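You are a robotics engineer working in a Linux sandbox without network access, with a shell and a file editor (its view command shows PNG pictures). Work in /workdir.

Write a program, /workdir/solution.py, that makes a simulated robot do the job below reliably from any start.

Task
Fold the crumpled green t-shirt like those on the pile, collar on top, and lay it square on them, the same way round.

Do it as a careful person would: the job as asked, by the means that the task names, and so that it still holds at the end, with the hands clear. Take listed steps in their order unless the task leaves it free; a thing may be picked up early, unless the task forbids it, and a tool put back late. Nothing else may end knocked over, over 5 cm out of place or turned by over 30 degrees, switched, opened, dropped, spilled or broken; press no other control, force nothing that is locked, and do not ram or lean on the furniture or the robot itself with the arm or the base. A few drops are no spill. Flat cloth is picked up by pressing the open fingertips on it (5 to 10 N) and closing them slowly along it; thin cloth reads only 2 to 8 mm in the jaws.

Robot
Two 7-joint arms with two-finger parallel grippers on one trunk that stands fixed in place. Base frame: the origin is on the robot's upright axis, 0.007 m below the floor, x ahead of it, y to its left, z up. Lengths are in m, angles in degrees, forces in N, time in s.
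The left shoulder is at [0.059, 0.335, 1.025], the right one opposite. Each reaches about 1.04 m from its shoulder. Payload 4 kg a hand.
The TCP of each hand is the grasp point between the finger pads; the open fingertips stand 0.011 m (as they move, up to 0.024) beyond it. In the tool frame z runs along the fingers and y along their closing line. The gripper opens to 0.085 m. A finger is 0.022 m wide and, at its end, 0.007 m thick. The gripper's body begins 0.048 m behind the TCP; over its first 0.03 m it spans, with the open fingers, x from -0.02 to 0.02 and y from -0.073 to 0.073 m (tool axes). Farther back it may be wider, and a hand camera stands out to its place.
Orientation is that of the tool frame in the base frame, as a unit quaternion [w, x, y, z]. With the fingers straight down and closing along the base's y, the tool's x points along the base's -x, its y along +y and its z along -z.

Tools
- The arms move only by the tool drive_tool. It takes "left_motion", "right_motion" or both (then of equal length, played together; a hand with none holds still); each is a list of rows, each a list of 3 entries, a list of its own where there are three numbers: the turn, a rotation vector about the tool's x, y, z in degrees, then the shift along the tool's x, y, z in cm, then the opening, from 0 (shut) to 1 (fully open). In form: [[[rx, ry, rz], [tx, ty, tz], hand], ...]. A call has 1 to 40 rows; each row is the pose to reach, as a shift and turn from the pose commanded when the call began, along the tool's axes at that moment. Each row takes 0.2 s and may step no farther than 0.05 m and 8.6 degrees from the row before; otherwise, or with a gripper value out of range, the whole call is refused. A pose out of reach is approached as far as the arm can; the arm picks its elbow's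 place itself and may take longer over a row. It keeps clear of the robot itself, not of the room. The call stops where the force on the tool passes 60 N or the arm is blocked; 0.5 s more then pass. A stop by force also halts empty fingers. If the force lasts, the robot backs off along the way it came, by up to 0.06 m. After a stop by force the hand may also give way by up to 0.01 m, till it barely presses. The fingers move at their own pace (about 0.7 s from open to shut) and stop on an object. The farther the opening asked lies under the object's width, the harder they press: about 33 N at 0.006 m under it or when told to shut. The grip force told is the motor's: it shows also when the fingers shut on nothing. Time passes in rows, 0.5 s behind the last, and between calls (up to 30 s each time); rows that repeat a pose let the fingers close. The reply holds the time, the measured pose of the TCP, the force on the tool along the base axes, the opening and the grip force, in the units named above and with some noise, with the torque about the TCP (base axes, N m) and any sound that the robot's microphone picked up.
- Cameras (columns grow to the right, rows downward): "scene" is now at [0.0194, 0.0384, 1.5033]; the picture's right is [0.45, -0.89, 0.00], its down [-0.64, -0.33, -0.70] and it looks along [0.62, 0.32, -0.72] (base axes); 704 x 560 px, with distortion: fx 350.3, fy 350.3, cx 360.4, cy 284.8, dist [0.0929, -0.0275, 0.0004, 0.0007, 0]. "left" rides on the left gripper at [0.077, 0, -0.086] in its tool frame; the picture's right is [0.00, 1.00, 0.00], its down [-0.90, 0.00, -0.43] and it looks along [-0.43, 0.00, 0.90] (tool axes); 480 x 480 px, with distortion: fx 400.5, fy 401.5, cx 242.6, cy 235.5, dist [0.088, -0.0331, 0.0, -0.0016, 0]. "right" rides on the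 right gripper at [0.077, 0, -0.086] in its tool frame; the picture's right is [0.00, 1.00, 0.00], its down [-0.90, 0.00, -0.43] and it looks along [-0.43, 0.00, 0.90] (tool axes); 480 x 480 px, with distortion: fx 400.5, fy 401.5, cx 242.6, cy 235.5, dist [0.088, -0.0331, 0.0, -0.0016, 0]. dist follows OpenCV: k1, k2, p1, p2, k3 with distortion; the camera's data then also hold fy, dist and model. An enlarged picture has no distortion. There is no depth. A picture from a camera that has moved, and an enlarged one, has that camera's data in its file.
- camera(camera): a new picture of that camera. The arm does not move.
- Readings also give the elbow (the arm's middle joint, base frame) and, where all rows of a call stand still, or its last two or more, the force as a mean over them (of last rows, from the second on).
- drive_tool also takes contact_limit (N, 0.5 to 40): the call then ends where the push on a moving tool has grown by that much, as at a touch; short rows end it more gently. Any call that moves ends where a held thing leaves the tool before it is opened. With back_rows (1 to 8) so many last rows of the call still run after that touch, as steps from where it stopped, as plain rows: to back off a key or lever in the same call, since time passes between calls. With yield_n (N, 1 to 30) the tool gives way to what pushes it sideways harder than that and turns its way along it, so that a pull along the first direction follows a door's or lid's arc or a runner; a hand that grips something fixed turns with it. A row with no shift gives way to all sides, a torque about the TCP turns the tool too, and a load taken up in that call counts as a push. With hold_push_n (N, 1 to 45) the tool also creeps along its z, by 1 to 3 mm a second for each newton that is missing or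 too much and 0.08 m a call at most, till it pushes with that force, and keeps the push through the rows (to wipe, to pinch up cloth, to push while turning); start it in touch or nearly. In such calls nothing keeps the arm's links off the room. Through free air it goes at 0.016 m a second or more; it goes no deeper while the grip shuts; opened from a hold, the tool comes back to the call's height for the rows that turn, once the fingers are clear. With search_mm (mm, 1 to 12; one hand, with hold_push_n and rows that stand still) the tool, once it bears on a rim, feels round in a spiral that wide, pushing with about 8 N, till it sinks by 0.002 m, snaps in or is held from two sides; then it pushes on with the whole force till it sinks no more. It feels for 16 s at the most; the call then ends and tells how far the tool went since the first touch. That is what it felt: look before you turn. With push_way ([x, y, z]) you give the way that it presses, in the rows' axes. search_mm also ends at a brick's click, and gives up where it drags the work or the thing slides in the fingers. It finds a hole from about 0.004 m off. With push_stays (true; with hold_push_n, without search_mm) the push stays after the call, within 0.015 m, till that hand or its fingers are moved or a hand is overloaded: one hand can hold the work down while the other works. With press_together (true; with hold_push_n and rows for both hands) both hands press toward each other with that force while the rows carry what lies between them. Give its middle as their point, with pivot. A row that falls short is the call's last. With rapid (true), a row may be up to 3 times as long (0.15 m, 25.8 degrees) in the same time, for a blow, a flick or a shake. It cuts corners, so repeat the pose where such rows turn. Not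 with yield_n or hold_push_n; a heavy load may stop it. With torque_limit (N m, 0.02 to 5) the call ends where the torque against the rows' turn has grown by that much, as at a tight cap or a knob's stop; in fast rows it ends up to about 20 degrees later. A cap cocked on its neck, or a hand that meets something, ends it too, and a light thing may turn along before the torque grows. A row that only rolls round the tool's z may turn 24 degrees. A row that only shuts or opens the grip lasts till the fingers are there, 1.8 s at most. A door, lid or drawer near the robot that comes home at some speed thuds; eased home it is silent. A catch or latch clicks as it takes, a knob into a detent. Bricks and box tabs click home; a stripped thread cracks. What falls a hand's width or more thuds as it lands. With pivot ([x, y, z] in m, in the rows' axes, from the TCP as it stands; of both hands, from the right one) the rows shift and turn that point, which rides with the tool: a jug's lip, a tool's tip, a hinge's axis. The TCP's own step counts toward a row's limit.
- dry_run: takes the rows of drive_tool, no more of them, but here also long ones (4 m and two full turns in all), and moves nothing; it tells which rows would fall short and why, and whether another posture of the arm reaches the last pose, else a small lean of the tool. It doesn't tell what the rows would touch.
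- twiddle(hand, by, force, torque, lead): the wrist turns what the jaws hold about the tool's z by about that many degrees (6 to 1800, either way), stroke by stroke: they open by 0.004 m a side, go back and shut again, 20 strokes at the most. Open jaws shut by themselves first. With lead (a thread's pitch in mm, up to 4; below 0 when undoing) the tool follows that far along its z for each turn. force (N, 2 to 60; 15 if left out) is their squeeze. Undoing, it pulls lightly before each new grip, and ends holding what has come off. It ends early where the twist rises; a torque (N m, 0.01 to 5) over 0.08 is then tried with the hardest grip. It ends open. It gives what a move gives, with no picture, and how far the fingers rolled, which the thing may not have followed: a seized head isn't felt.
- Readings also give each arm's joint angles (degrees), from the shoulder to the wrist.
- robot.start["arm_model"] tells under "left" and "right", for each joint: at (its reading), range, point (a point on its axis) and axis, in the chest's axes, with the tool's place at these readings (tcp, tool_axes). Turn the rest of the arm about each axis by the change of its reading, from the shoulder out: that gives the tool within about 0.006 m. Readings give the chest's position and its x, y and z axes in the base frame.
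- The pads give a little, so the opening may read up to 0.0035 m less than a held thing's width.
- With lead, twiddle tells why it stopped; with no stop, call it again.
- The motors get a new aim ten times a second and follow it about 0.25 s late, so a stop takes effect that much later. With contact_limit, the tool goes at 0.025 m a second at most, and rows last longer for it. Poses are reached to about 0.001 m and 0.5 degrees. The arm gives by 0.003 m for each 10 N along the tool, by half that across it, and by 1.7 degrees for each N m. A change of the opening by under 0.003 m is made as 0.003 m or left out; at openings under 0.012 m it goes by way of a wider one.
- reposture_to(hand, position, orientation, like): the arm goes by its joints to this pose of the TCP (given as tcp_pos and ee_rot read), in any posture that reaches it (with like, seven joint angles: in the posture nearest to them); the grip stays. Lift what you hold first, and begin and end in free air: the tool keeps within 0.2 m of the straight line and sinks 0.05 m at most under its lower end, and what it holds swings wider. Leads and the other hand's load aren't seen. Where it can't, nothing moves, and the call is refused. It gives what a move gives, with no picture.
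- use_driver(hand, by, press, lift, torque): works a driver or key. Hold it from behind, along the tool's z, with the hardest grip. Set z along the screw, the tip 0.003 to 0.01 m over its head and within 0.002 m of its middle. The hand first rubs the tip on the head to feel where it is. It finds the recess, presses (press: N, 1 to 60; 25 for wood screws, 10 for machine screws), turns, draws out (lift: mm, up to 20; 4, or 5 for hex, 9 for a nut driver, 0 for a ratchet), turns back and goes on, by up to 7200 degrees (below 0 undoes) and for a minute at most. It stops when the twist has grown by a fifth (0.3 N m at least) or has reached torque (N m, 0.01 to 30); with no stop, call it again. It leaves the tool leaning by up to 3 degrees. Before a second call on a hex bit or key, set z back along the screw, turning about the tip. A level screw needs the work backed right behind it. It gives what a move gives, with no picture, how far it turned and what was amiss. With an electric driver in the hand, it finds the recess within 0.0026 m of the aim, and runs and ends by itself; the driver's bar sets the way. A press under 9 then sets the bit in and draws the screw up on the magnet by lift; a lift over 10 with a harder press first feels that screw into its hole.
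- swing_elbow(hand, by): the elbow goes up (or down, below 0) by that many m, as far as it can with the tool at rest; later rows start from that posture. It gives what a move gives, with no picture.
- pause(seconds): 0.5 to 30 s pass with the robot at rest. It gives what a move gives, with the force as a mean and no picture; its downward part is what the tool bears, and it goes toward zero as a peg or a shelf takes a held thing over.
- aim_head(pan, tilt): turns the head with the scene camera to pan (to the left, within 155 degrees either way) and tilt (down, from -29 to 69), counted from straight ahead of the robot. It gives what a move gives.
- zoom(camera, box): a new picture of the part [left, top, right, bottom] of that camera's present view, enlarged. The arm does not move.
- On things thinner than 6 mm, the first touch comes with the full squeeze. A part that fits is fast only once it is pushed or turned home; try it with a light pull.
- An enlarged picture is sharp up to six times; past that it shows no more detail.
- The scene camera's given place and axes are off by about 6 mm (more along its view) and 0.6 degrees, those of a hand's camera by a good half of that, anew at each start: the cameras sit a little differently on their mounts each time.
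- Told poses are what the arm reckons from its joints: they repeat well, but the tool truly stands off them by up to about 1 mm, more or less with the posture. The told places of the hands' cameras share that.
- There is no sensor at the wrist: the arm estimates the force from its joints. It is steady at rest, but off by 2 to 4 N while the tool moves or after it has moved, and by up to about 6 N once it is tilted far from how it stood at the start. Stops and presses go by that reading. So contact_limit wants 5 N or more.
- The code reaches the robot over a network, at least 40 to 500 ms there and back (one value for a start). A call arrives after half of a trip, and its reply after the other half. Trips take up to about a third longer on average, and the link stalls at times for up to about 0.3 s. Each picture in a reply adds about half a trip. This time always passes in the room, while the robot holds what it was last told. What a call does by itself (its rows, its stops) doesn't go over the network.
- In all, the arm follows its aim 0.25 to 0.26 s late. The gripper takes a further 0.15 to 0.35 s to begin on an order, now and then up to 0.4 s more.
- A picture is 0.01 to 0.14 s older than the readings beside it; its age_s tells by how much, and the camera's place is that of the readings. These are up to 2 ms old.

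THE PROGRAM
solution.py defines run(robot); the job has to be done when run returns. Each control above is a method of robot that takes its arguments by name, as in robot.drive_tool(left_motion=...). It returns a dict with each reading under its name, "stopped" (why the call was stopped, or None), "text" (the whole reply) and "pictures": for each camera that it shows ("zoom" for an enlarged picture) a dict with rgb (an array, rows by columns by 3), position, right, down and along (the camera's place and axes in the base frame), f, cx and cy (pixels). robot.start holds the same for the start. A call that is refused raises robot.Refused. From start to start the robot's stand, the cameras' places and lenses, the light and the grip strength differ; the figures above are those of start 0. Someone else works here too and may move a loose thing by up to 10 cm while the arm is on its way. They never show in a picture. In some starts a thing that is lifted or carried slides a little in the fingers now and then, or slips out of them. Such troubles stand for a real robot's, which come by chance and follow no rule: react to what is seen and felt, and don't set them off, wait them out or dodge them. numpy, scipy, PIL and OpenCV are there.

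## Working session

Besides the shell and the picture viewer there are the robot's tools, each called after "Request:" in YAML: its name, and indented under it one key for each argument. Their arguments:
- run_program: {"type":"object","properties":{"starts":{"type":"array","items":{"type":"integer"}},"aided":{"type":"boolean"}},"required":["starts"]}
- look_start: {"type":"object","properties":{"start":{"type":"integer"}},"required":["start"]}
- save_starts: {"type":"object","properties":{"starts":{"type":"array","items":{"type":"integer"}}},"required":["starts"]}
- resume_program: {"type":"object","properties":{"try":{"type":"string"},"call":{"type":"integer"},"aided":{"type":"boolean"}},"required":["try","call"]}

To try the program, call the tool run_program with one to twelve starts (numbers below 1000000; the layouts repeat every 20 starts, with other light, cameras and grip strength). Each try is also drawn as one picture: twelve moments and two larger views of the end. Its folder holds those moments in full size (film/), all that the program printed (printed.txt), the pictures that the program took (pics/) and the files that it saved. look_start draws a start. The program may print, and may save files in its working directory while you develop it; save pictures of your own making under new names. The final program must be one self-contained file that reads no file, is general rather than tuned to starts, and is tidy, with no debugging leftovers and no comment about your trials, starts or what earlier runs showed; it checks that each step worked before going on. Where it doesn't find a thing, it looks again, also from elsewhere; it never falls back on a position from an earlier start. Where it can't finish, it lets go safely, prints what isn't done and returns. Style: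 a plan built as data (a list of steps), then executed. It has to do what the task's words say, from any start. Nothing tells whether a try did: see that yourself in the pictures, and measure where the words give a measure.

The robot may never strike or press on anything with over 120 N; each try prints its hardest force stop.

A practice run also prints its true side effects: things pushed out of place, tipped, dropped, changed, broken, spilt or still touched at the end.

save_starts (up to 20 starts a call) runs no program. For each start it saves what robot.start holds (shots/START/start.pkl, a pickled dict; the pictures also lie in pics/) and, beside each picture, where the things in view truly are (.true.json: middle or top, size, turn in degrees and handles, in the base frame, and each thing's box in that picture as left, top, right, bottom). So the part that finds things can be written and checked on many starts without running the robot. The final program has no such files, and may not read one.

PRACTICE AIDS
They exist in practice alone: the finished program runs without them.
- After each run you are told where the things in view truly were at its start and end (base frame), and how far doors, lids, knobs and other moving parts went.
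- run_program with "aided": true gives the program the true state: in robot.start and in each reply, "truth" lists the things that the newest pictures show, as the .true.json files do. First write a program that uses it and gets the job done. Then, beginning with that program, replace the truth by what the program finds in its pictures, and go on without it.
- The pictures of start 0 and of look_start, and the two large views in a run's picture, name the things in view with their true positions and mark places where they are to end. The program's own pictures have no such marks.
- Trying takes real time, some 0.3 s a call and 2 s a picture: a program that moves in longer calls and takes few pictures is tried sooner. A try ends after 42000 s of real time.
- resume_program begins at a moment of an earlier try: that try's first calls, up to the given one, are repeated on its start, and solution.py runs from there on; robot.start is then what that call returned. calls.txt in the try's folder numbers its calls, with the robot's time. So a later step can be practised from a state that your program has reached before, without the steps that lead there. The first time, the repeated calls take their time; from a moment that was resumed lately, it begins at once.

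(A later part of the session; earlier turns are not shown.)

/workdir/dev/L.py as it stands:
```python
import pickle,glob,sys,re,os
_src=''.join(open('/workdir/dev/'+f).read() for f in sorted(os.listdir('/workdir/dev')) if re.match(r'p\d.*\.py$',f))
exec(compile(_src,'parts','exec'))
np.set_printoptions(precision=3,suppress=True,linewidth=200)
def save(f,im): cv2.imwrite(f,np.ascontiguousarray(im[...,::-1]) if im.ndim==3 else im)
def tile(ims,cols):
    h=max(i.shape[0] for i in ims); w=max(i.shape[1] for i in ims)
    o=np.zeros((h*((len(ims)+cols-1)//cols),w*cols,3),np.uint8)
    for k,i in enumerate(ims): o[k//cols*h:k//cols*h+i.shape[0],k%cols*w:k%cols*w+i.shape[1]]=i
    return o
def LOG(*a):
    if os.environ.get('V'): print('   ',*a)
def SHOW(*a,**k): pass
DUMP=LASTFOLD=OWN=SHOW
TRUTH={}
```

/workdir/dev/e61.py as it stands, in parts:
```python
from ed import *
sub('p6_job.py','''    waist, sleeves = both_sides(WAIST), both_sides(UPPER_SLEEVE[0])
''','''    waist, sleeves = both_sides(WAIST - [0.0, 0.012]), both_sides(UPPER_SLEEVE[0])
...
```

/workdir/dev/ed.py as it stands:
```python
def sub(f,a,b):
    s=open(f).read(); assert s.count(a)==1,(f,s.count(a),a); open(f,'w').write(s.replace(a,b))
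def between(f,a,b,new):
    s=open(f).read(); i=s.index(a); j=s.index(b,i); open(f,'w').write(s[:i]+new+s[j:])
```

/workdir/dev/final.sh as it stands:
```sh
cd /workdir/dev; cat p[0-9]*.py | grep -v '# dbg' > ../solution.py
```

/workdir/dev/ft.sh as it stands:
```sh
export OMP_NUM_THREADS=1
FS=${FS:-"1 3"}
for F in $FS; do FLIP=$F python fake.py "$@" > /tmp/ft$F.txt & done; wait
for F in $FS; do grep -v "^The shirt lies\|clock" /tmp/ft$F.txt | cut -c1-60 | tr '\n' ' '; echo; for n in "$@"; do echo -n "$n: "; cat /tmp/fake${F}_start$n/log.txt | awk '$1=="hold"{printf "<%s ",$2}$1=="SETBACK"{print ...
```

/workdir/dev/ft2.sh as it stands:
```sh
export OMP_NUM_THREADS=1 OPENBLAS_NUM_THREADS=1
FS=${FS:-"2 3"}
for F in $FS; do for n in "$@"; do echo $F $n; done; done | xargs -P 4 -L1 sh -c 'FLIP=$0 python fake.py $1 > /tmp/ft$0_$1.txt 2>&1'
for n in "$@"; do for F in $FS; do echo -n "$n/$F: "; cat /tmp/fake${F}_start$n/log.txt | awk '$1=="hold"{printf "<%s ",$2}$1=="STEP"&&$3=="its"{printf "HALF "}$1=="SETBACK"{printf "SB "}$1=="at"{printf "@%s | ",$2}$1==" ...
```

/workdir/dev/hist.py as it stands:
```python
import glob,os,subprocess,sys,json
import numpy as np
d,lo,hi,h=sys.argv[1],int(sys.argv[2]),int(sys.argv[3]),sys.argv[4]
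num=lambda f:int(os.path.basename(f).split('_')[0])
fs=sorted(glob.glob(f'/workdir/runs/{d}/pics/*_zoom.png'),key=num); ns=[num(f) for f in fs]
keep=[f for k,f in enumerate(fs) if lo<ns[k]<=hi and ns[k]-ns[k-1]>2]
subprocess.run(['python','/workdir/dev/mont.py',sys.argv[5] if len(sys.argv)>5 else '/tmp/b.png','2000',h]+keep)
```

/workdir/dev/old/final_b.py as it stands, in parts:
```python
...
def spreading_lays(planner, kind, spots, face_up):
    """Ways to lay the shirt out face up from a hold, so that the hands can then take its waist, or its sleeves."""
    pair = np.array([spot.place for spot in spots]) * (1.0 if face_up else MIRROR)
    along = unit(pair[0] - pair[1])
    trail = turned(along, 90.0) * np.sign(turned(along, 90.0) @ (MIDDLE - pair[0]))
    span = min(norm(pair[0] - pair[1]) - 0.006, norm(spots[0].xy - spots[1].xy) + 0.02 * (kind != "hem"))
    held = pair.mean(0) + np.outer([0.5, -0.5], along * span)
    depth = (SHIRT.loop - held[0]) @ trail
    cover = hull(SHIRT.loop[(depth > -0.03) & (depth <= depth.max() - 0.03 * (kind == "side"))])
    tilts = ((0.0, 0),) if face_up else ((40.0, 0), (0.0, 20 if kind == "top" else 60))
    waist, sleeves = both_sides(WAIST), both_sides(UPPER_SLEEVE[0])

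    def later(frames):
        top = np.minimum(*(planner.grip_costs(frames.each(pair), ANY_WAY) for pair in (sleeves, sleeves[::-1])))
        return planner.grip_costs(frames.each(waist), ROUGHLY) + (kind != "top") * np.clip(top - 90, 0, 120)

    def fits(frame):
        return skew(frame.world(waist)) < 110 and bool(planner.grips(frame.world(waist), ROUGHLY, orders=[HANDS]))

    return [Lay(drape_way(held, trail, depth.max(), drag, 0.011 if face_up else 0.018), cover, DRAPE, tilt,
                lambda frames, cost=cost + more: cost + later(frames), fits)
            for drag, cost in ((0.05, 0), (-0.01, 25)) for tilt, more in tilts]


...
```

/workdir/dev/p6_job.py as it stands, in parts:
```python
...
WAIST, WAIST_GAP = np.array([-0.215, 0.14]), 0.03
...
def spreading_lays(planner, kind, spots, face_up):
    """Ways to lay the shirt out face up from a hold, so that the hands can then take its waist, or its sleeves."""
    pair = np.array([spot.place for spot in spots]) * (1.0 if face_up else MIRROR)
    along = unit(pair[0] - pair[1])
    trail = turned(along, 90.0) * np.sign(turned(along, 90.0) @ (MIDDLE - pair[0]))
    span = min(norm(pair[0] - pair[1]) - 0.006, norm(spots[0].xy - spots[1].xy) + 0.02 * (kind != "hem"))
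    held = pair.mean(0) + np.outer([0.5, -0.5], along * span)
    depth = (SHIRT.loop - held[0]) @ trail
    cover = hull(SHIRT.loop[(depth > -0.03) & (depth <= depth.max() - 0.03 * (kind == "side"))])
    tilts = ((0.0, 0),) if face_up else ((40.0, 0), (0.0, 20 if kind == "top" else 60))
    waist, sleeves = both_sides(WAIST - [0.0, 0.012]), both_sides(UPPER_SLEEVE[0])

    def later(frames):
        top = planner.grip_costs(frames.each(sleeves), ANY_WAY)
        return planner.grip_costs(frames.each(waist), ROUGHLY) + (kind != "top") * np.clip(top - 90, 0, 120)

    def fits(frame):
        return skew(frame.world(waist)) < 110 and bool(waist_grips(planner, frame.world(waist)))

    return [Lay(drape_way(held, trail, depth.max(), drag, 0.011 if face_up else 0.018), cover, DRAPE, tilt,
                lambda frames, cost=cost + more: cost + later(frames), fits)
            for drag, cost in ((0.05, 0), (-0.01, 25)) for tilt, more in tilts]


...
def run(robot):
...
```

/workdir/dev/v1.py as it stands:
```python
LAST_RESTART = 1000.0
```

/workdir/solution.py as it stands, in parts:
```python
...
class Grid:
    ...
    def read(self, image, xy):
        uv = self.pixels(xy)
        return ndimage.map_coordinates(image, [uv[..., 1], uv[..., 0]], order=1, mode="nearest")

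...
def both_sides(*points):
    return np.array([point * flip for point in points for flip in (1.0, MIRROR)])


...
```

```bash
cd /workdir/dev; cat > e62.py <<'EOF'
from ed import *
sub('p6_job.py','''both_sides(WAIST - [0.0, 0.012]), both''','''both_sides(WAIST), both''')
EOF
python e62.py; sh b.sh v1.py; time MS=2 NS=5 FS="2 3" sh ft2.sh 2000 2002 2007 2014 2016 2018 2019; FS="0 1" sh ft.sh 6106 6102 6119 | cut -c1-250; sh final.sh; cd ..; grep -n "LOG\|dbg\|DUMP\|SHOW\|TRUTH" solution.py; awk 'length>120' solution.py; python -m pyflakes solution.py 2>&1 | head; diff solution.py dev/old/final_b.py
```

```text
2000/2: #0 sk0 g0 t1 @-48 | <top t9 <side #19 sk-8 g51 t1 @-129 | <top #0 sk-24 g40 t0 @-72 | HALF #0 sk48 g25 t4 @0 | LF c92 sw1
2000/3: #0 sk0 g0 t0 @-48 | <top t2 <side #16 sk-24 g21 t2 @2 | <top t0 HALF #0 sk48 g121 t6 @0 | LF c101 sw2
2002/2: #0 sk0 g0 t1 @2 | <top #18 sk96 g0 t1 @-82 | HALF #0 sk-40 g82 t3 @-38 | LF c108 sw40
2002/3: #0 sk0 g0 t0 @2 | <top #47 sk-80 g3 t3 @102 | HALF t0 SB <top #30 sk-80 g43 t2 @102 | HALF t0 SB #0 sk0 g0 t0 @2 | <top #0 sk0 g3 t1 @2 | HALF #0 sk-32 g15 t4 @-30 | LF c107 sw32
2007/2: #0 sk8 g0 t0 @-32 | <top t9 <side t1 #0 sk8 g0 t0 @-32 | <top #0 sk-16 g24 t2 @-56 | HALF #0 sk40 g32 t7 @-0 | LF c85 sw2
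2007/3: #0 sk8 g0 t0 @-32 | <top t3 <side t2 #0 sk8 g0 t0 @-32 | <top #0 sk-16 g12 t1 @-56 | HALF #0 sk40 g32 t7 @-0 | LF c85 sw2
2014/2: #0 sk0 g0 t1 @-1 | <top #55 sk104 g3 t5 @-77 | HALF #0 sk-40 g70 t4 @-41 | LF c108 sw42
2014/3: #0 sk0 g0 t0 @-1 | <top t4 <side #0 sk8 g16 t0 @81 | <top #0 sk0 g42 t0 @-1 | HALF #0 sk-40 g15 t3 @-41 | LF c108 sw42
2016/2: #0 sk8 g0 t0 @-32 | <top t10 <side #55 sk-16 g45 t1 @-130 | <top #0 sk-24 g65 t0 @-64 | HALF #0 sk40 g28 t6 @-0 | LF c103 sw1
2016/3: #0 sk8 g0 t1 @-32 | <top t2 <side #13 sk-32 g33 t1 @1 | <top t0 HALF #0 sk40 g119 t5 @-0 | LF c103 sw1
2018/2: #0 sk0 g0 t0 @-3 | <top #27 sk80 g6 t2 @-103 | HALF #1 sk-8 g105 t5 @-11 | LF c120 sw13
2018/3: #0 sk0 g0 t1 @-3 | <top #42 sk-80 g3 t3 @97 | HALF t0 SB <top #24 sk-80 g43 t1 @97 | HALF t0 SB #0 sk0 g0 t0 @-3 | <top #0 sk0 g3 t0 @-3 | HALF #2 sk-8 g15 t2 @-11 | LF c120 sw13
2019/2: #0 sk8 g0 t0 @4 | <top #33 sk104 g21 t2 @-80 | HALF #0 sk-24 g88 t7 @-28 | LF c130 sw30
2019/3: #0 sk8 g0 t0 @4 | <top t2 <side #0 sk0 g36 t0 @69 | <top t0 HALF #0 sk-16 g92 t3 @-20 | LF c134 sw22
Stopped, since the shirt does not lie flat on the pile. Not  Stopped, since the shirt does not lie flat on the pile. Not  Stopped, since the shirt does not lie flat on the pile. Not  
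6106: #0 c100 sk-8 g0 T0 t0 @-57 | <top #0 c111 sk-24 g12 T40 t1 @-73 | #0 c217 sk48 g24 T25 t2 @-1 | @2 | LF c93 g34 sw2 T25 s1 -0.224] SB push 0 lean short 0.152 push 0 lean short 0.034 
6102: #0 c38 sk0 g0 T0 t0 @2 | <top #0 c41 sk0 g0 T40 t0 @2 | #0 c145 sk-40 g15 T25 t2 @-38 | @2 | LF c110 g36 sw40 T25 s-1 0.026] SB push 0 lean short 0.401 
6119: #0 c89 sk8 g0 T0 t0 @4 | <top #0 c172 sk8 g21 T40 t0 @4 | #0 c234 sk-16 g77 T25 t3 @-20 | @2 | LF c134 g62 sw22 T25 s-1 -0.174] SB push 0 lean short 0.203 push 0 lean short 0.121 push 0 lean short 0.051 
Stopped, since the shirt does not lie flat on the pile. Not  Stopped, since the shirt does not lie flat on the pile. Not  Stopped, since the shirt does not lie flat on the pile. Not  
6106: #0 c100 sk-8 g0 T0 t0 @-57 | <top #0 c106 sk-24 g9 T40 t0 @-73 | #0 c217 sk48 g24 T25 t2 @-1 | @2 | LF c93 g34 sw2 T25 s1 -0.224] SB push 0 lean short 0.152 push 0 lean short 0.034 
6102: #0 c38 sk0 g0 T0 t0 @2 | <top #0 c44 sk0 g3 T40 t0 @2 | #0 c145 sk-40 g15 T25 t2 @-38 | @2 | LF c110 g36 sw40 T25 s-1 0.026] SB push 0 lean short 0.401 
6119: #0 c89 sk8 g0 T0 t0 @4 | <top #0 c157 sk8 g6 T40 t0 @4 | #0 c234 sk-16 g77 T25 t3 @-20 | @2 | LF c134 g62 sw22 T25 s-1 -0.174] SB push 0 lean short 0.203 push 0 lean short 0.121 push 0 lean short 0.051 
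python3.13: No module named pyflakes
732,736d731
< def park_joints(hand):
<     """The parked arm's joint angles with the elbow up and the wrist in the middle of its range."""
<     return [-SIDE[hand] * park_pose(hand).heading, 13, 0, 90, 0, 77, 0]
< 
< 
826,829d820
<     def twisted(self, hand):
<         """Whether a parked arm's elbow has drifted or its wrist has flipped."""
<         return np.abs(wrap(np.subtract(self.state[hand + "_joint angles"], park_joints(hand)))).max() > 35
< 
831c822
<         """Parks an arm in the posture that the planning counts on."""
---
>         """Parks an arm with the elbow up and the wrist in the middle of its range."""
835c826
<                   orientation=[w, x, y, z], like=park_joints(hand))
---
>                   orientation=[w, x, y, z], like=[-SIDE[hand] * pose.heading, 13, 0, 90, 0, 77, 0])
1268,1270d1258
<         for hand in filter(self.arms.twisted, away):
<             with suppress(self.arms.robot.Refused):
<                 self.arms.straighten(hand)
1494,1498d1481
< def waist_grips(planner, spots):
<     """Grips on both sides of the waist, each hand on its own, so that the collar ends away from the robot."""
<     return planner.grips(spots, ROUGHLY, WAIST_GAP, [HANDS])
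< 
< 
1512c1495
<         top = planner.grip_costs(frames.each(sleeves), ANY_WAY)
---
>         top = np.minimum(*(planner.grip_costs(frames.each(pair), ANY_WAY) for pair in (sleeves, sleeves[::-1])))
1516c1499
<         return skew(frame.world(waist)) < 110 and bool(waist_grips(planner, frame.world(waist)))
---
>         return skew(frame.world(waist)) < 110 and bool(planner.grips(frame.world(waist), ROUGHLY, orders=[HANDS]))
1676c1659
<         self.holds = []  # the kinds of hold tried since it was last shaken out or folded
---
>         self.holds = []  # the kinds of hold tried since it was last shaken out
1749a1733
>                     holds.clear()
1863,1864c1847,1848
<         for grip in waist_grips(planner, spots)[:1]:
<             spots = np.array([onto_cloth(grip.poses[hand], spots.mean(0)) for hand in HANDS])
---
>         for grip in planner.grips(spots, ROUGHLY, WAIST_GAP)[:1]:
>             spots = np.array([onto_cloth(grip.poses[hand], spots.mean(0)) for hand in grip.order])
1869,1872c1853,1854
<         plan = planner.carry(waist_grips(planner, spots), at(-0.1 * toward(self.frame.angle), 0.24), lays)
<         self.holds.append("waist")
<         self.carry(sight, plan, 0.004, (TWO_LAYERS, TWO_LAYERS))
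<         self.holds.clear()
---
>         grips, rise = planner.grips(spots, ROUGHLY, WAIST_GAP), at(-0.1 * toward(self.frame.angle), 0.24)
>         self.carry(sight, planner.carry(grips, rise, lays), 0.004, (TWO_LAYERS, TWO_LAYERS))
real	1m5.044s
user	2m2.646s
sys	0m2.805s
```

```bash
cd /workdir; cp solution.py dev/old/final_c.py; md5sum solution.py; python -c "import ast;ast.parse(open('solution.py').read())"
```

```text
08f0addc37aef246d51f1b5fc6138e67  solution.py
```

Request:
run_program:
  starts: [8000,8001,8002,8003,8004,8005,8006,8007,8008,8009,8012,8015]

```text
start 8000: the program ran to its end; ended at 575 s after 211 calls; force stops 0; side effects: none; picture: runs/027_start8000/film.png
truly, at the start (base frame, m): green t-shirt middle [0.694, 0.309, 0.774], its own corners (two of the hem, then the upper outer ends) [[0.662, 0.291, 0.746], [0.626, 0.337, 0.746], [0.641, 0.298, 0.767], [0.717, 0.335, 0.746]], the middle of its top edge [0.67, 0.377, 0.747], 21% lying open
truly, at the end (base frame, m): green t-shirt middle [0.959, 0.034, 0.798], its own corners (two of the hem, then the upper outer ends) [[1.004, 0.135, 0.787], [1.029, 0.103, 0.787], [0.939, 0.078, 0.787], [1.003, 0.024, 0.796]], the middle of its top edge [1.029, 0.116, 0.797], 28% lying open
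Trying again, since the fold across the waist is not straight or not in the middle.
Trying again, since something sticks out from the folded shirt.
The shirt lies folded on the pile.

start 8001: the program ran to its end; ended at 356 s after 123 calls; force stops 0; side effects: none; picture: runs/027_start8001/film.png
truly, at the start (base frame, m): green t-shirt middle [0.694, -0.329, 0.764], its own corners (two of the hem, then the upper outer ends) [[0.66, -0.316, 0.736], [0.672, -0.259, 0.736], [0.651, -0.295, 0.758], [0.728, -0.331, 0.736]], the middle of its top edge [0.73, -0.267, 0.737], 21% lying open
truly, at the end (base frame, m): green t-shirt middle [0.638, -0.707, 0.788], its own corners (two of the hem, then the upper outer ends) [[0.739, -0.699, 0.778], [0.717, -0.725, 0.786], [0.65, -0.661, 0.787], [0.666, -0.74, 0.779]], the middle of its top edge [0.751, -0.729, 0.778], 28% lying open
The shirt lies folded on the pile.

start 8002: the program ran to its end; ended at 514 s after 179 calls; force stops 0; side effects: none; picture: runs/027_start8002/film.png
truly, at the start (base frame, m): green t-shirt middle [0.687, -0.321, 0.764], its own corners (two of the hem, then the upper outer ends) [[0.653, -0.309, 0.736], [0.664, -0.251, 0.736], [0.644, -0.288, 0.758], [0.721, -0.322, 0.736]], the middle of its top edge [0.723, -0.259, 0.737], 21% lying open
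truly, at the end (base frame, m): green t-shirt middle [0.631, -0.696, 0.787], its own corners (two of the hem, then the upper outer ends) [[0.729, -0.697, 0.778], [0.735, -0.742, 0.784], [0.646, -0.651, 0.787], [0.661, -0.749, 0.777]], the middle of its top edge [0.743, -0.702, 0.784], 28% lying open
The shirt lies folded on the pile.

start 8003: the program ran to its end; ended at 437 s after 155 calls; force stops 0; side effects: none; picture: runs/027_start8003/film.png
truly, at the start (base frame, m): green t-shirt middle [0.668, 0.363, 0.776], its own corners (two of the hem, then the upper outer ends) [[0.637, 0.343, 0.748], [0.598, 0.387, 0.748], [0.615, 0.349, 0.769], [0.689, 0.39, 0.748]], the middle of its top edge [0.64, 0.429, 0.749], 21% lying open
truly, at the end (base frame, m): green t-shirt middle [0.929, 0.103, 0.799], its own corners (two of the hem, then the upper outer ends) [[0.978, 0.196, 0.79], [1.014, 0.165, 0.789], [0.928, 0.162, 0.789], [0.973, 0.088, 0.797]], the middle of its top edge [0.997, 0.188, 0.794], 28% lying open; juice bottle middle [-0.023, 0.851, 0.794], turned -39.0 degrees
The shirt lies folded on the pile.

start 8004: the program ran to its end; ended at 477 s after 166 calls; force stops 0; side effects: none; picture: runs/027_start8004/film.png
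truly, at the start (base frame, m): green t-shirt middle [0.723, -0.251, 0.77], its own corners (two of the hem, then the upper outer ends) [[0.688, -0.241, 0.741], [0.694, -0.182, 0.742], [0.678, -0.221, 0.763], [0.758, -0.249, 0.742]], the middle of its top edge [0.753, -0.185, 0.743], 21% lying open
truly, at the end (base frame, m): green t-shirt middle [0.713, -0.628, 0.794], its own corners (two of the hem, then the upper outer ends) [[0.813, -0.612, 0.783], [0.788, -0.659, 0.784], [0.721, -0.602, 0.795], [0.755, -0.662, 0.783]], the middle of its top edge [0.826, -0.628, 0.785], 29% lying open
Trying again, since the hands cannot take the shirt to the pile from where it lies.
Trying again, since the hands cannot take the shirt to the pile from where it lies.
The shirt lies folded on the pile.

start 8005: the program ran to its end; ended at 319 s after 116 calls; force stops 0; side effects: none; picture: runs/027_start8005/film.png
truly, at the start (base frame, m): green t-shirt middle [0.711, -0.272, 0.778], its own corners (two of the hem, then the upper outer ends) [[0.676, -0.261, 0.75], [0.685, -0.203, 0.75], [0.667, -0.24, 0.772], [0.746, -0.272, 0.75]], the middle of its top edge [0.744, -0.208, 0.751], 21% lying open; folded green t-shirt middle [0.695, -0.646, 0.78], turned -88.0 degrees; folded green t-shirt middle [0.706, -0.653, 0.759], turned -91.0 degrees
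truly, at the end (base frame, m): green t-shirt middle [0.67, -0.655, 0.802], its own corners (two of the hem, then the upper outer ends) [[0.762, -0.657, 0.792], [0.769, -0.688, 0.791], [0.692, -0.619, 0.8], [0.689, -0.668, 0.791]], the middle of its top edge [0.782, -0.632, 0.796], 27% lying open
The shirt lies folded on the pile.

start 8006: the program ran to its end; ended at 355 s after 139 calls; force stops 0; side effects: none; picture: runs/027_start8006/film.png
truly, at the start (base frame, m): green t-shirt middle [0.694, 0.313, 0.773], its own corners (two of the hem, then the upper outer ends) [[0.662, 0.295, 0.745], [0.625, 0.341, 0.745], [0.641, 0.302, 0.767], [0.717, 0.339, 0.745]], the middle of its top edge [0.669, 0.381, 0.746], 21% lying open
truly, at the end (base frame, m): green t-shirt middle [0.951, 0.034, 0.797], its own corners (two of the hem, then the upper outer ends) [[0.99, 0.124, 0.787], [1.03, 0.094, 0.787], [0.937, 0.071, 0.786], [0.982, 0.032, 0.797]], the middle of its top edge [1.022, 0.119, 0.788], 28% lying open
The shirt lies folded on the pile.

start 8007: the program ran to its end; ended at 1971 s after 737 calls; force stops 0; side effects: none; picture: runs/027_start8007/film.png
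truly, at the start (base frame, m): green t-shirt middle [0.871, -0.019, 0.774], its own corners (two of the hem, then the upper outer ends) [[0.837, -0.005, 0.746], [0.852, 0.052, 0.746], [0.83, 0.017, 0.767], [0.905, -0.022, 0.746]], the middle of its top edge [0.91, 0.042, 0.747], 21% lying open
truly, at the end (base frame, m): green t-shirt middle [0.804, -0.391, 0.798], its own corners (two of the hem, then the upper outer ends) [[0.903, -0.39, 0.788], [0.891, -0.435, 0.787], [0.808, -0.363, 0.787], [0.853, -0.442, 0.797]], the middle of its top edge [0.911, -0.395, 0.791], 28% lying open; pepper packet middle [0.183, -0.699, 0.8], turned -6.0 degrees; salt packet middle [0.178, -0.695, 0.796], turned -2.0 degrees; pepper packet middle [0.177, -0.703, 0.792], turned -2.0 degrees; packet caddy middle [0.179, -0.699, 0.794], turned -5.0 degrees; salt packet middle [0.184, -0.703, 0.788], turned -4.0 degrees; salt packet middle [0.176, -0.701, 0.78], turned -9.0 degrees
Trying again, since something sticks out from the folded shirt.
Trying again, since a sleeve or the hem lies folded in.
Trying again, since the fingers get too little cloth.
Trying again, since the chest does not lie smooth on top.
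Trying again, since the shirt hangs over the pile's edge.
Trying again, since the fold across the waist is not straight or not in the middle.
Trying again, since the fold across the waist is not straight or not in the middle.
Trying again, since the fold across the waist is not straight or not in the middle.
The shirt lies folded on the pile.

start 8008: the program ran to its end; ended at 502 s after 175 calls; force stops 0; side effects: none; picture: runs/027_start8008/film.png
truly, at the start (base frame, m): green t-shirt middle [0.669, 0.342, 0.773], its own corners (two of the hem, then the upper outer ends) [[0.638, 0.322, 0.745], [0.599, 0.366, 0.745], [0.616, 0.328, 0.766], [0.69, 0.369, 0.745]], the middle of its top edge [0.64, 0.408, 0.746], 21% lying open
truly, at the end (base frame, m): green t-shirt middle [0.929, 0.082, 0.796], its own corners (two of the hem, then the upper outer ends) [[0.979, 0.166, 0.787], [1.002, 0.149, 0.786], [0.917, 0.109, 0.786], [0.978, 0.086, 0.795]], the middle of its top edge [1.002, 0.164, 0.79], 28% lying open; juice bottle middle [-0.025, 0.825, 0.791], turned -39.0 degrees
Trying again, since the chest does not lie smooth on top.
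The shirt lies folded on the pile.

start 8009: the program ran to its end; ended at 291 s after 97 calls; force stops 0; side effects: none; picture: runs/027_start8009/film.png
truly, at the start (base frame, m): green t-shirt middle [0.711, -0.235, 0.777], its own corners (two of the hem, then the upper outer ends) [[0.675, -0.226, 0.748], [0.68, -0.168, 0.749], [0.665, -0.206, 0.77], [0.745, -0.232, 0.748]], the middle of its top edge [0.739, -0.169, 0.749], 21% lying open; folded green t-shirt middle [0.722, -0.609, 0.778], turned -84.0 degrees; folded green t-shirt middle [0.733, -0.616, 0.757], turned -87.0 degrees
truly, at the end (base frame, m): green t-shirt middle [0.697, -0.615, 0.802], its own corners (two of the hem, then the upper outer ends) [[0.787, -0.611, 0.79], [0.758, -0.665, 0.803], [0.739, -0.583, 0.811], [0.701, -0.652, 0.789]], the middle of its top edge [0.81, -0.588, 0.796], 27% lying open; egg rest middle [0.505, 0.665, 0.752], turned -86.0 degrees; juice bottle middle [0.585, 0.601, 0.795], turned -86.0 degrees
The shirt lies folded on the pile.

start 8012: the program ran to its end; ended at 409 s after 144 calls; force stops 0; side effects: none; picture: runs/027_start8012/film.png
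truly, at the start (base frame, m): green t-shirt middle [0.673, 0.374, 0.761], its own corners (two of the hem, then the upper outer ends) [[0.642, 0.354, 0.732], [0.603, 0.398, 0.732], [0.62, 0.36, 0.754], [0.695, 0.4, 0.732]], the middle of its top edge [0.645, 0.44, 0.733], 21% lying open
truly, at the end (base frame, m): green t-shirt middle [0.933, 0.112, 0.783], its own corners (two of the hem, then the upper outer ends) [[0.979, 0.208, 0.774], [1.011, 0.173, 0.774], [0.934, 0.165, 0.776], [0.971, 0.107, 0.783]], the middle of its top edge [1.0, 0.195, 0.781], 27% lying open; juice bottle middle [-0.019, 0.859, 0.779], turned -39.0 degrees
The shirt lies folded on the pile.

start 8015: the program ran to its end; ended at 818 s after 273 calls; force stops 0; side effects: none; picture: runs/027_start8015/film.png
truly, at the start (base frame, m): green t-shirt middle [0.688, 0.32, 0.771], its own corners (two of the hem, then the upper outer ends) [[0.656, 0.301, 0.743], [0.619, 0.346, 0.743], [0.635, 0.307, 0.764], [0.71, 0.346, 0.743]], the middle of its top edge [0.662, 0.387, 0.744], 21% lying open
truly, at the end (base frame, m): green t-shirt middle [0.948, 0.043, 0.796], its own corners (two of the hem, then the upper outer ends) [[0.997, 0.128, 0.784], [1.028, 0.084, 0.784], [0.927, 0.07, 0.787], [0.995, 0.041, 0.801]], the middle of its top edge [1.025, 0.122, 0.787], 28% lying open; juice bottle middle [0.01, 0.826, 0.789], turned -41.0 degrees
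Trying again, since the fold across the waist is not straight or not in the middle.
Trying again, since the shirt hangs over the pile's edge.
The shirt lies folded on the pile.
```

```bash
cd /workdir/dev; cat t50.py t51.py; python t50.py 027 && python t51.py
```

```text
from t44 import *
import L
L.FINAL = SHOW
def scans(d):
    fs = sorted(glob.glob(d + '/pics/*_left.png') + glob.glob(d + '/pics/*_right.png'), key=lambda f: int(os.path.basename(f).split('_')[0]))
    ns = [int(os.path.basename(f).split('_')[0]) for f in fs]; k = 0
    while k + 2 < len(fs):
        if ns[k] and ns[k + 2] - ns[k] <= 7:
            views = [View(load(f)) for f in fs[k:k + 3]]; v = views[1]
            out = -unit(v.axes[1][:2]); lean = 5 * round((np.degrees(np.arctan2(v.axes[2][:2] @ out, -v.axes[2][2])) + 25.5) / 5)
            yield ns[k + 1], views, v.eye + .42 * finger_axis((lean - 15) * out); k += 3
        else: k += 1
if __name__ == '__main__':
    out = []
    for d in sorted(sum((glob.glob(f'/workdir/runs/{r}_start*') for r in sys.argv[1:]), [])):
        groups = []
        for n, views, t in scans(d):
            if groups and norm(groups[-1][-1][2] - t) < .02 and n - groups[-1][-1][0] < 40: groups[-1].append((n, views, t))
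            else: groups.append([(n, views, t)])
        for G in groups:
            if len(G) < 2: print('lone', d, G[0][0]); continue
            n, views, t = G[0]; z = t[2] - .03
            s = find_cloth(views[1], Grid(Rect(t[:2], 0., np.array([.17, .17])), .001), z - .012); le = s.lettering(); a = way_round(le.frame.angle, 20.)
            r = bounding_rect(s.outline); a = a + wrap(r.angle - a, 90.) / 2
            st = Rect(t[:2], a, np.array([.111, .092]))
            out.append((d.split('/')[-1].replace('start', '') + ':%d' % G[-1][0], G is groups[-1], st, Scan(views, st, z), Scan(G[-1][1], st, z)))
    pickle.dump([(a, b, tuple(c), *[([v.picture for v in s.views], s.z, np.float32(s.heights)) for s in (d, e)]) for a, b, c, d, e in out], open('/tmp/scans.pkl', 'wb'))
from L import *
import L
L.FINAL = SHOW
def folds():
    for name, last, st, *S in pickle.load(open('/tmp/scans.pkl', 'rb')):
        J = Job.__new__(Job); J.bench = Bench.__new__(Bench); J.inspections = 0; J.bench.top_shirt = Rect(*st)
        for a, (pics, z, h) in zip(('bare', 'loaded'), S):
            L.relief = lambda *k: np.float64(h); setattr(J, a, Scan([View(p) for p in pics], Rect(*st), z))
        yield name, last, J
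if __name__ == '__main__':
    ims = []
    for name, last, J in folds():
        th = J.thickness(); h = np.median(th); pile = J.bench.top_shirt._replace(centre=J.bare.chest(-PRINT_SAG).centre)
        g = Grid(pile._replace(half=pile.half + .04), .001); im = J.loaded.views[1].from_above(g, J.loaded.z + h - .004)
        for p in resample(pile._replace(half=pile.half + .004).corners(), .006): cv2.circle(im, tuple(int(v) for v in g.pixels(p)), 0, (255, 255, 255))
        try:
            ch, co = J.loaded.chest(h), J.loaded.collar(h); (_, bare), (e, t) = J.bare.extent(pile), J.loaded.extent(pile); I = lambda v: np.int32(np.round(1000 * v))
            print(name, 'KEPT' if last else 'redo', 'stick', I(t - e), 'over', I(t - np.tile(pile.half + .004, 2)), 'chest', I(pile.local(ch.centre)), 'ang %.0f' % wrap(ch.angle - pile.angle, 180.), 'collar', I(pile.local(co) - [0, (e[1] - e[3]) / 2]), 'th', I(h), I(th.max()), 'sh', round(1e6 * J.loaded.shadows(h, co)))
        except Setback as x: print(name, x)
        cv2.putText(im, name + (' KEPT' if last else ' redo'), (2, 14), 0, .5, (255, 255, 0)); ims.append(im)
    save('/tmp/m.png', tile(ims, 7))
027_8000:145 redo stick [16  7  2  1] over [13 -2 -7  6] chest [11 -6] ang 5 collar [106   8] th 18 30 sh 16
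027_8000:238 KEPT stick [7 5 2 0] over [-2 -2 -5  3] chest [-6 -1] ang 2 collar [89  3] th 20 30 sh 0
027_8001:148 KEPT stick [11  1  3  5] over [ 8 -4 -4  3] chest [ 4 -5] ang -3 collar [ 97 -13] th 22 28 sh 0
027_8002:210 KEPT stick [7 4 0 7] over [-3 -2  4  6] chest [-7  5] ang -2 collar [88  3] th 20 32 sh 0
027_8003:182 KEPT stick [11  2  1  3] over [ 4 -2 -6  4] chest [-1 -1] ang 3 collar [92  7] th 18 30 sh 0
027_8004:191 KEPT stick [12  1  5  1] over [14  3 -4  2] chest [11  5] ang -2 collar [104  -4] th 20 30 sh 0
027_8005:139 KEPT stick [7 4 4 7] over [-4 -6  5  9] chest [-4  5] ang 2 collar [87 24] th 18 28 sh 0
027_8006:158 KEPT stick [9 3 2 1] over [-3  0 -3  9] chest [-3 -2] ang -0 collar [86  4] th 22 34 sh 0
027_8007:175 redo stick [16  3  4 10] over [16 -8  0 17] chest [15 -9] ang 2 collar [104  -6] th 24 34 sh 163
027_8007:596 redo stick [10  2  9 10] over [-4 -9  9 14] chest [  4 -11] ang 6 collar [91 -8] th 24 34 sh 95
027_8007:779 KEPT stick [ 6  2 13  4] over [-7 -2 15  5] chest [-5  7] ang -5 collar [82  0] th 20 34 sh 0
027_8008:201 KEPT stick [8 2 2 1] over [-3 -4 -2 10] chest [-7 -5] ang -2 collar [86  0] th 20 28 sh 0
027_8009:116 KEPT stick [7 1 7 3] over [-3 -6  7  1] chest [-4  2] ang 6 collar [89 17] th 26 32 sh 2
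027_8012:170 KEPT stick [9 3 3 4] over [-2  1 -1 10] chest [-7 -4] ang 6 collar [84  2] th 20 30 sh 0
027_8015:180 redo stick [7 3 2 2] over [-4 -1 -4 14] chest [-5  1] ang -0 collar [88  0] th 20 28 sh 0
027_8015:307 KEPT stick [8 4 1 1] over [-3  1 -2  0] chest [-4  0] ang 0 collar [87 -5] th 22 32 sh 0
```

View /tmp/m.png

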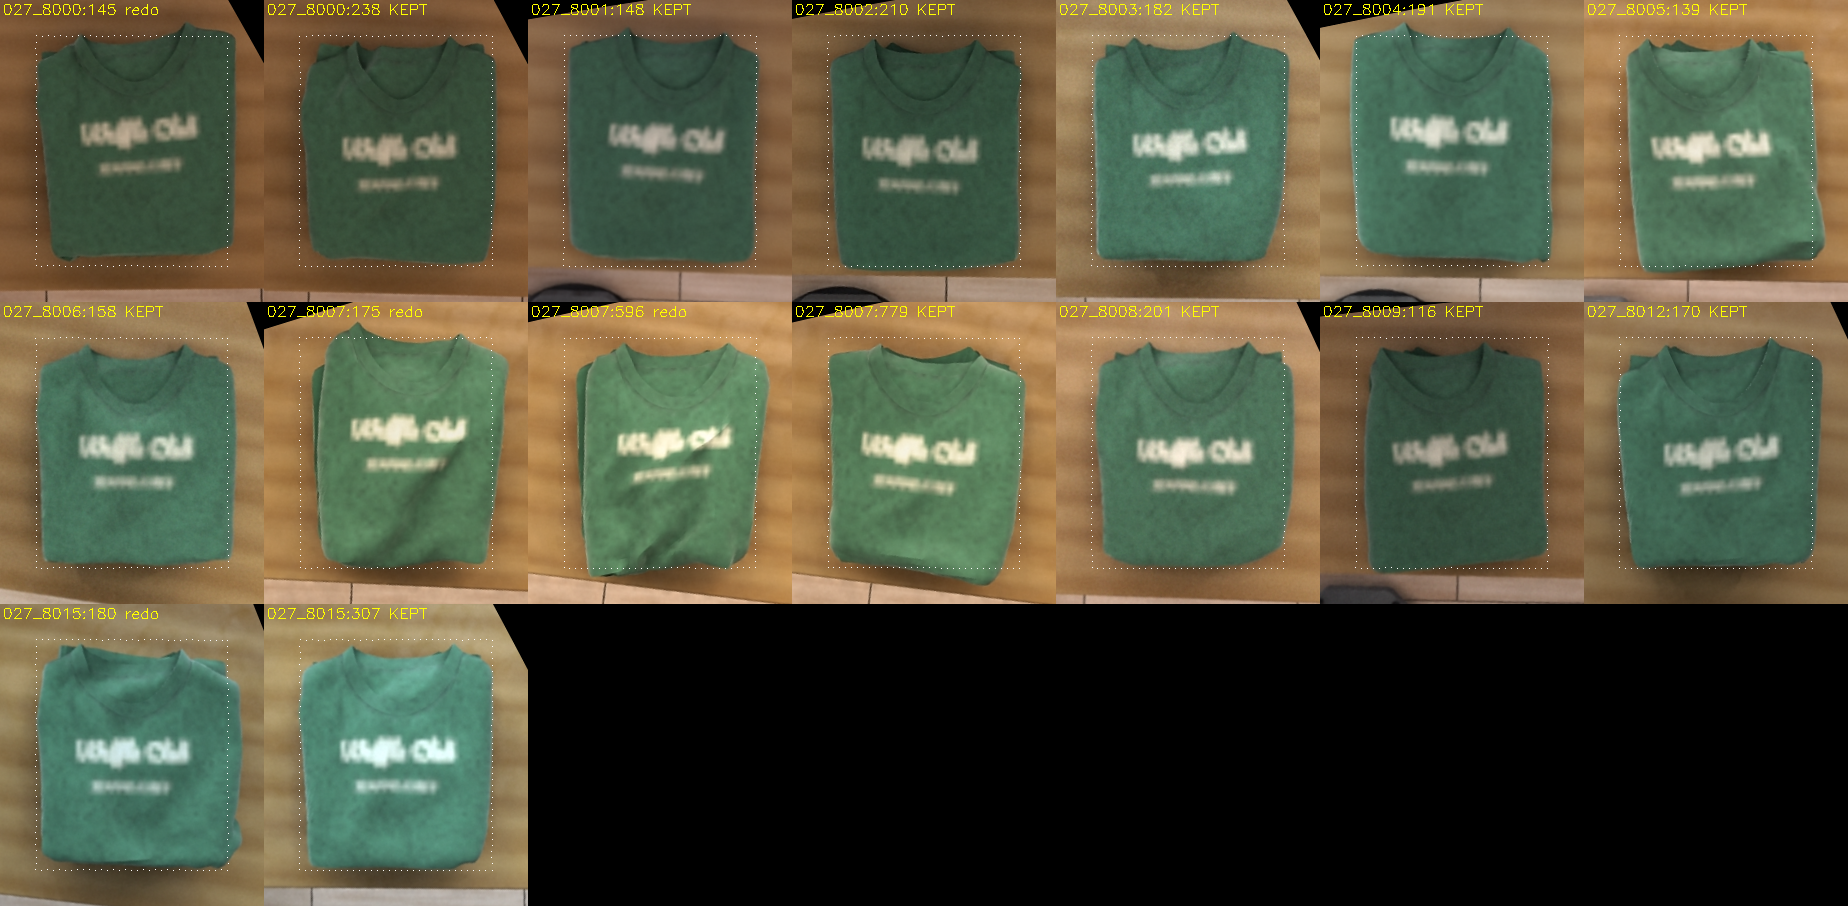

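```bash
cd /workdir; md5sum solution.py dev/old/final_c.py; cat dev/mont.py; ls runs/027_start8005/film
```

```text
08f0addc37aef246d51f1b5fc6138e67  solution.py
08f0addc37aef246d51f1b5fc6138e67  dev/old/final_c.py
import sys,re
from PIL import Image, ImageDraw
out,cols,h=sys.argv[1],int(sys.argv[2]),int(sys.argv[3])
ims=[]
for f in sys.argv[4:]:
    i=Image.open(f).convert('RGB'); i=i.resize((int(i.width*h/i.height),h),Image.LANCZOS)
    s=re.findall(r'start(\d+)',f)
    ImageDraw.Draw(i).text((3,3),(s[-1]+' ' if s else '')+f.split('/')[-1][:-4],fill=(255,255,0)); ims.append(i)
if cols>100:
    rows=[[]]
    for i in ims:
        if rows[-1] and sum(j.width for j in rows[-1])+i.width>cols: rows.append([])
        rows[-1].append(i)
else: rows=[ims[i:i+cols] for i in range(0,len(ims),cols)]
W=max(sum(i.width for i in r) for r in rows)
o=Image.new('RGB',(W,h*len(rows)))
for k,r in enumerate(rows):
    x=0
    for i in r: o.paste(i,(x,k*h)); x+=i.width
o.save(out); print(o.size)
00_0s.png
01_16s.png
02_33s.png
03_50s.png
04_71s.png
05_90s.png
06_123s.png
07_150s.png
08_181s.png
09_220s.png
10_271s.png
11_319s.png
```

```bash
cd /workdir; python - <<'EOF'
import glob,os,subprocess
from PIL import Image
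fs=[]
for d in sorted(glob.glob('runs/027_*')):
    f=max(glob.glob(d+'/pics/*_zoom.png'),key=lambda f:int(os.path.basename(f).split('_')[0]))
    im=Image.open(f); w,h=im.size
    o='/tmp/end_start%s.png'%d[-4:]; im.crop((int(w*.15),int(h*.1),int(w*.85),int(h*.8))).save(o); fs.append(o)
subprocess.run(['python','dev/mont.py','/tmp/b.png','4','330']+fs)
EOF
```

```text
(1648, 990)
```

View /tmp/b.png

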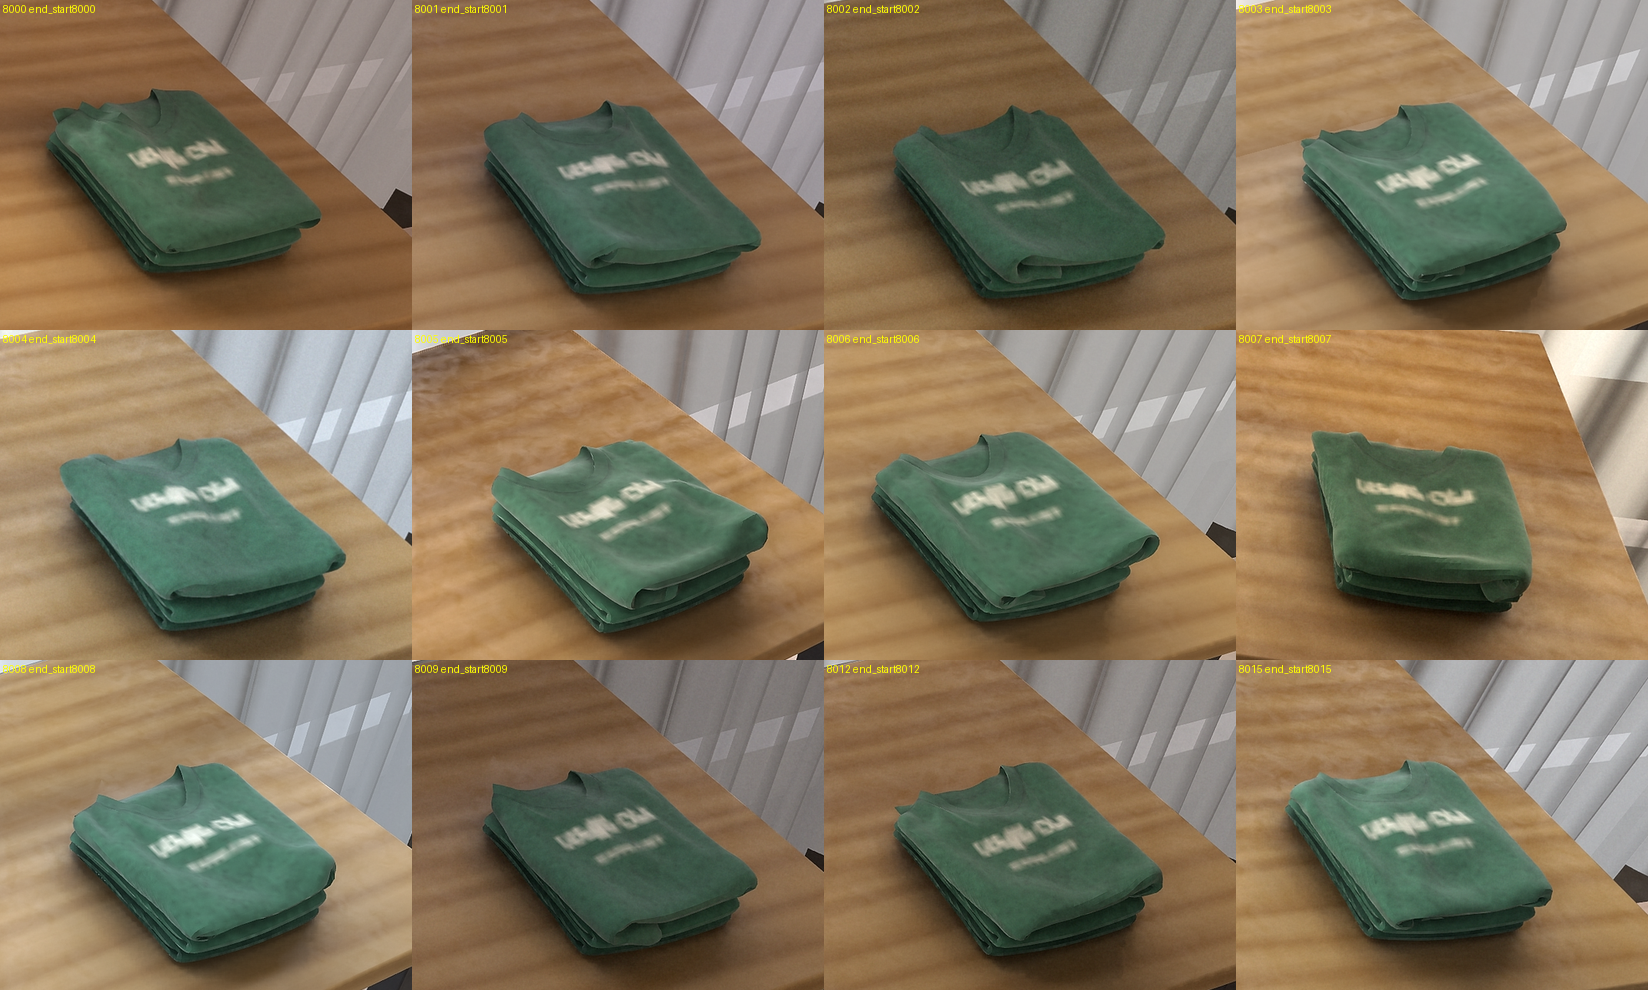

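View /workdir/runs/027_start8005/film.png

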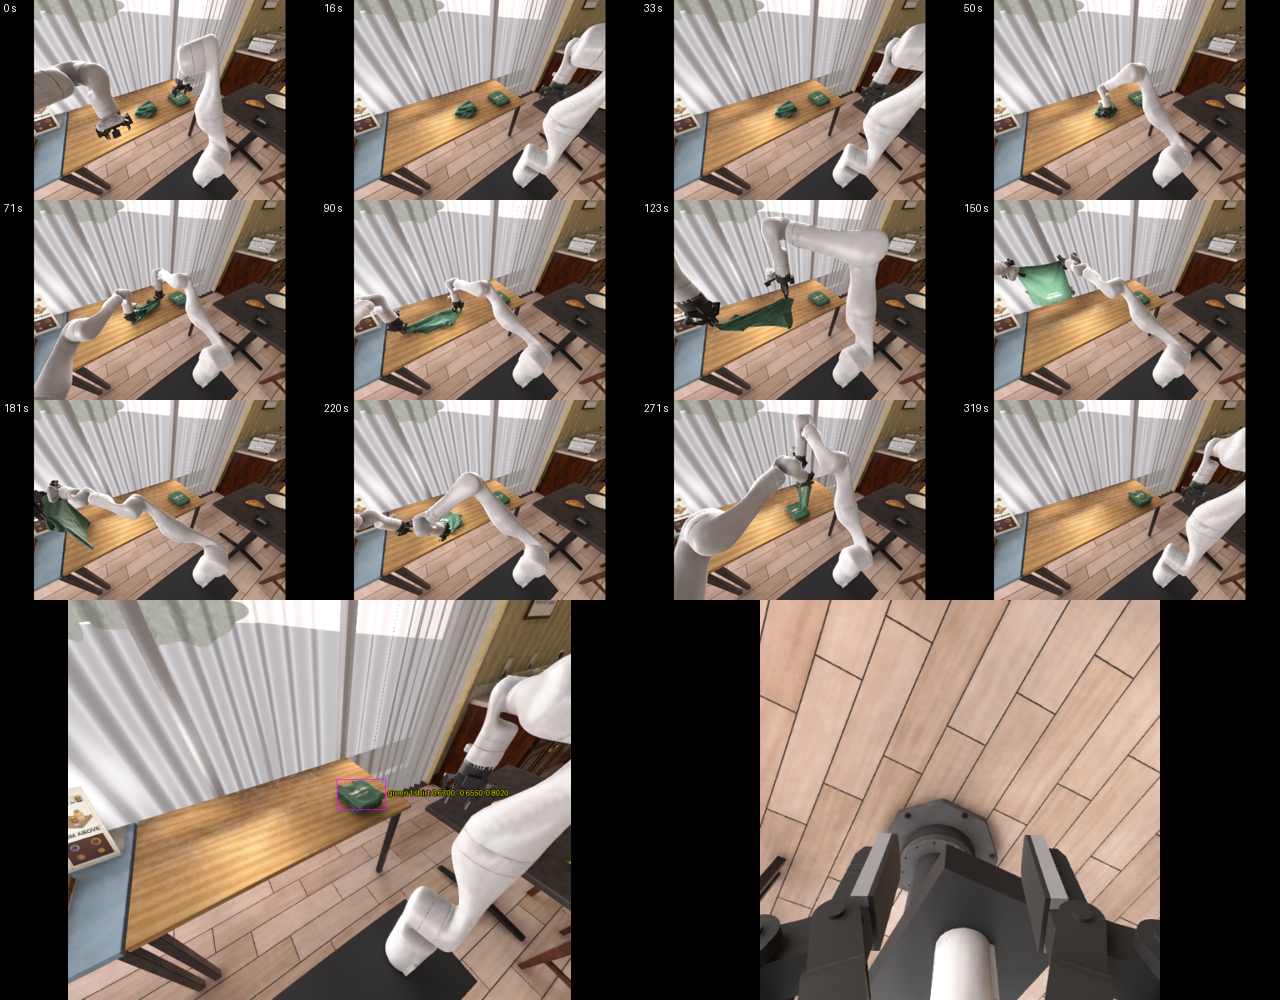

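```bash
cd /workdir/dev; python hist.py 027_start8007 20 800 150
```

```text
(1870, 1350)
```

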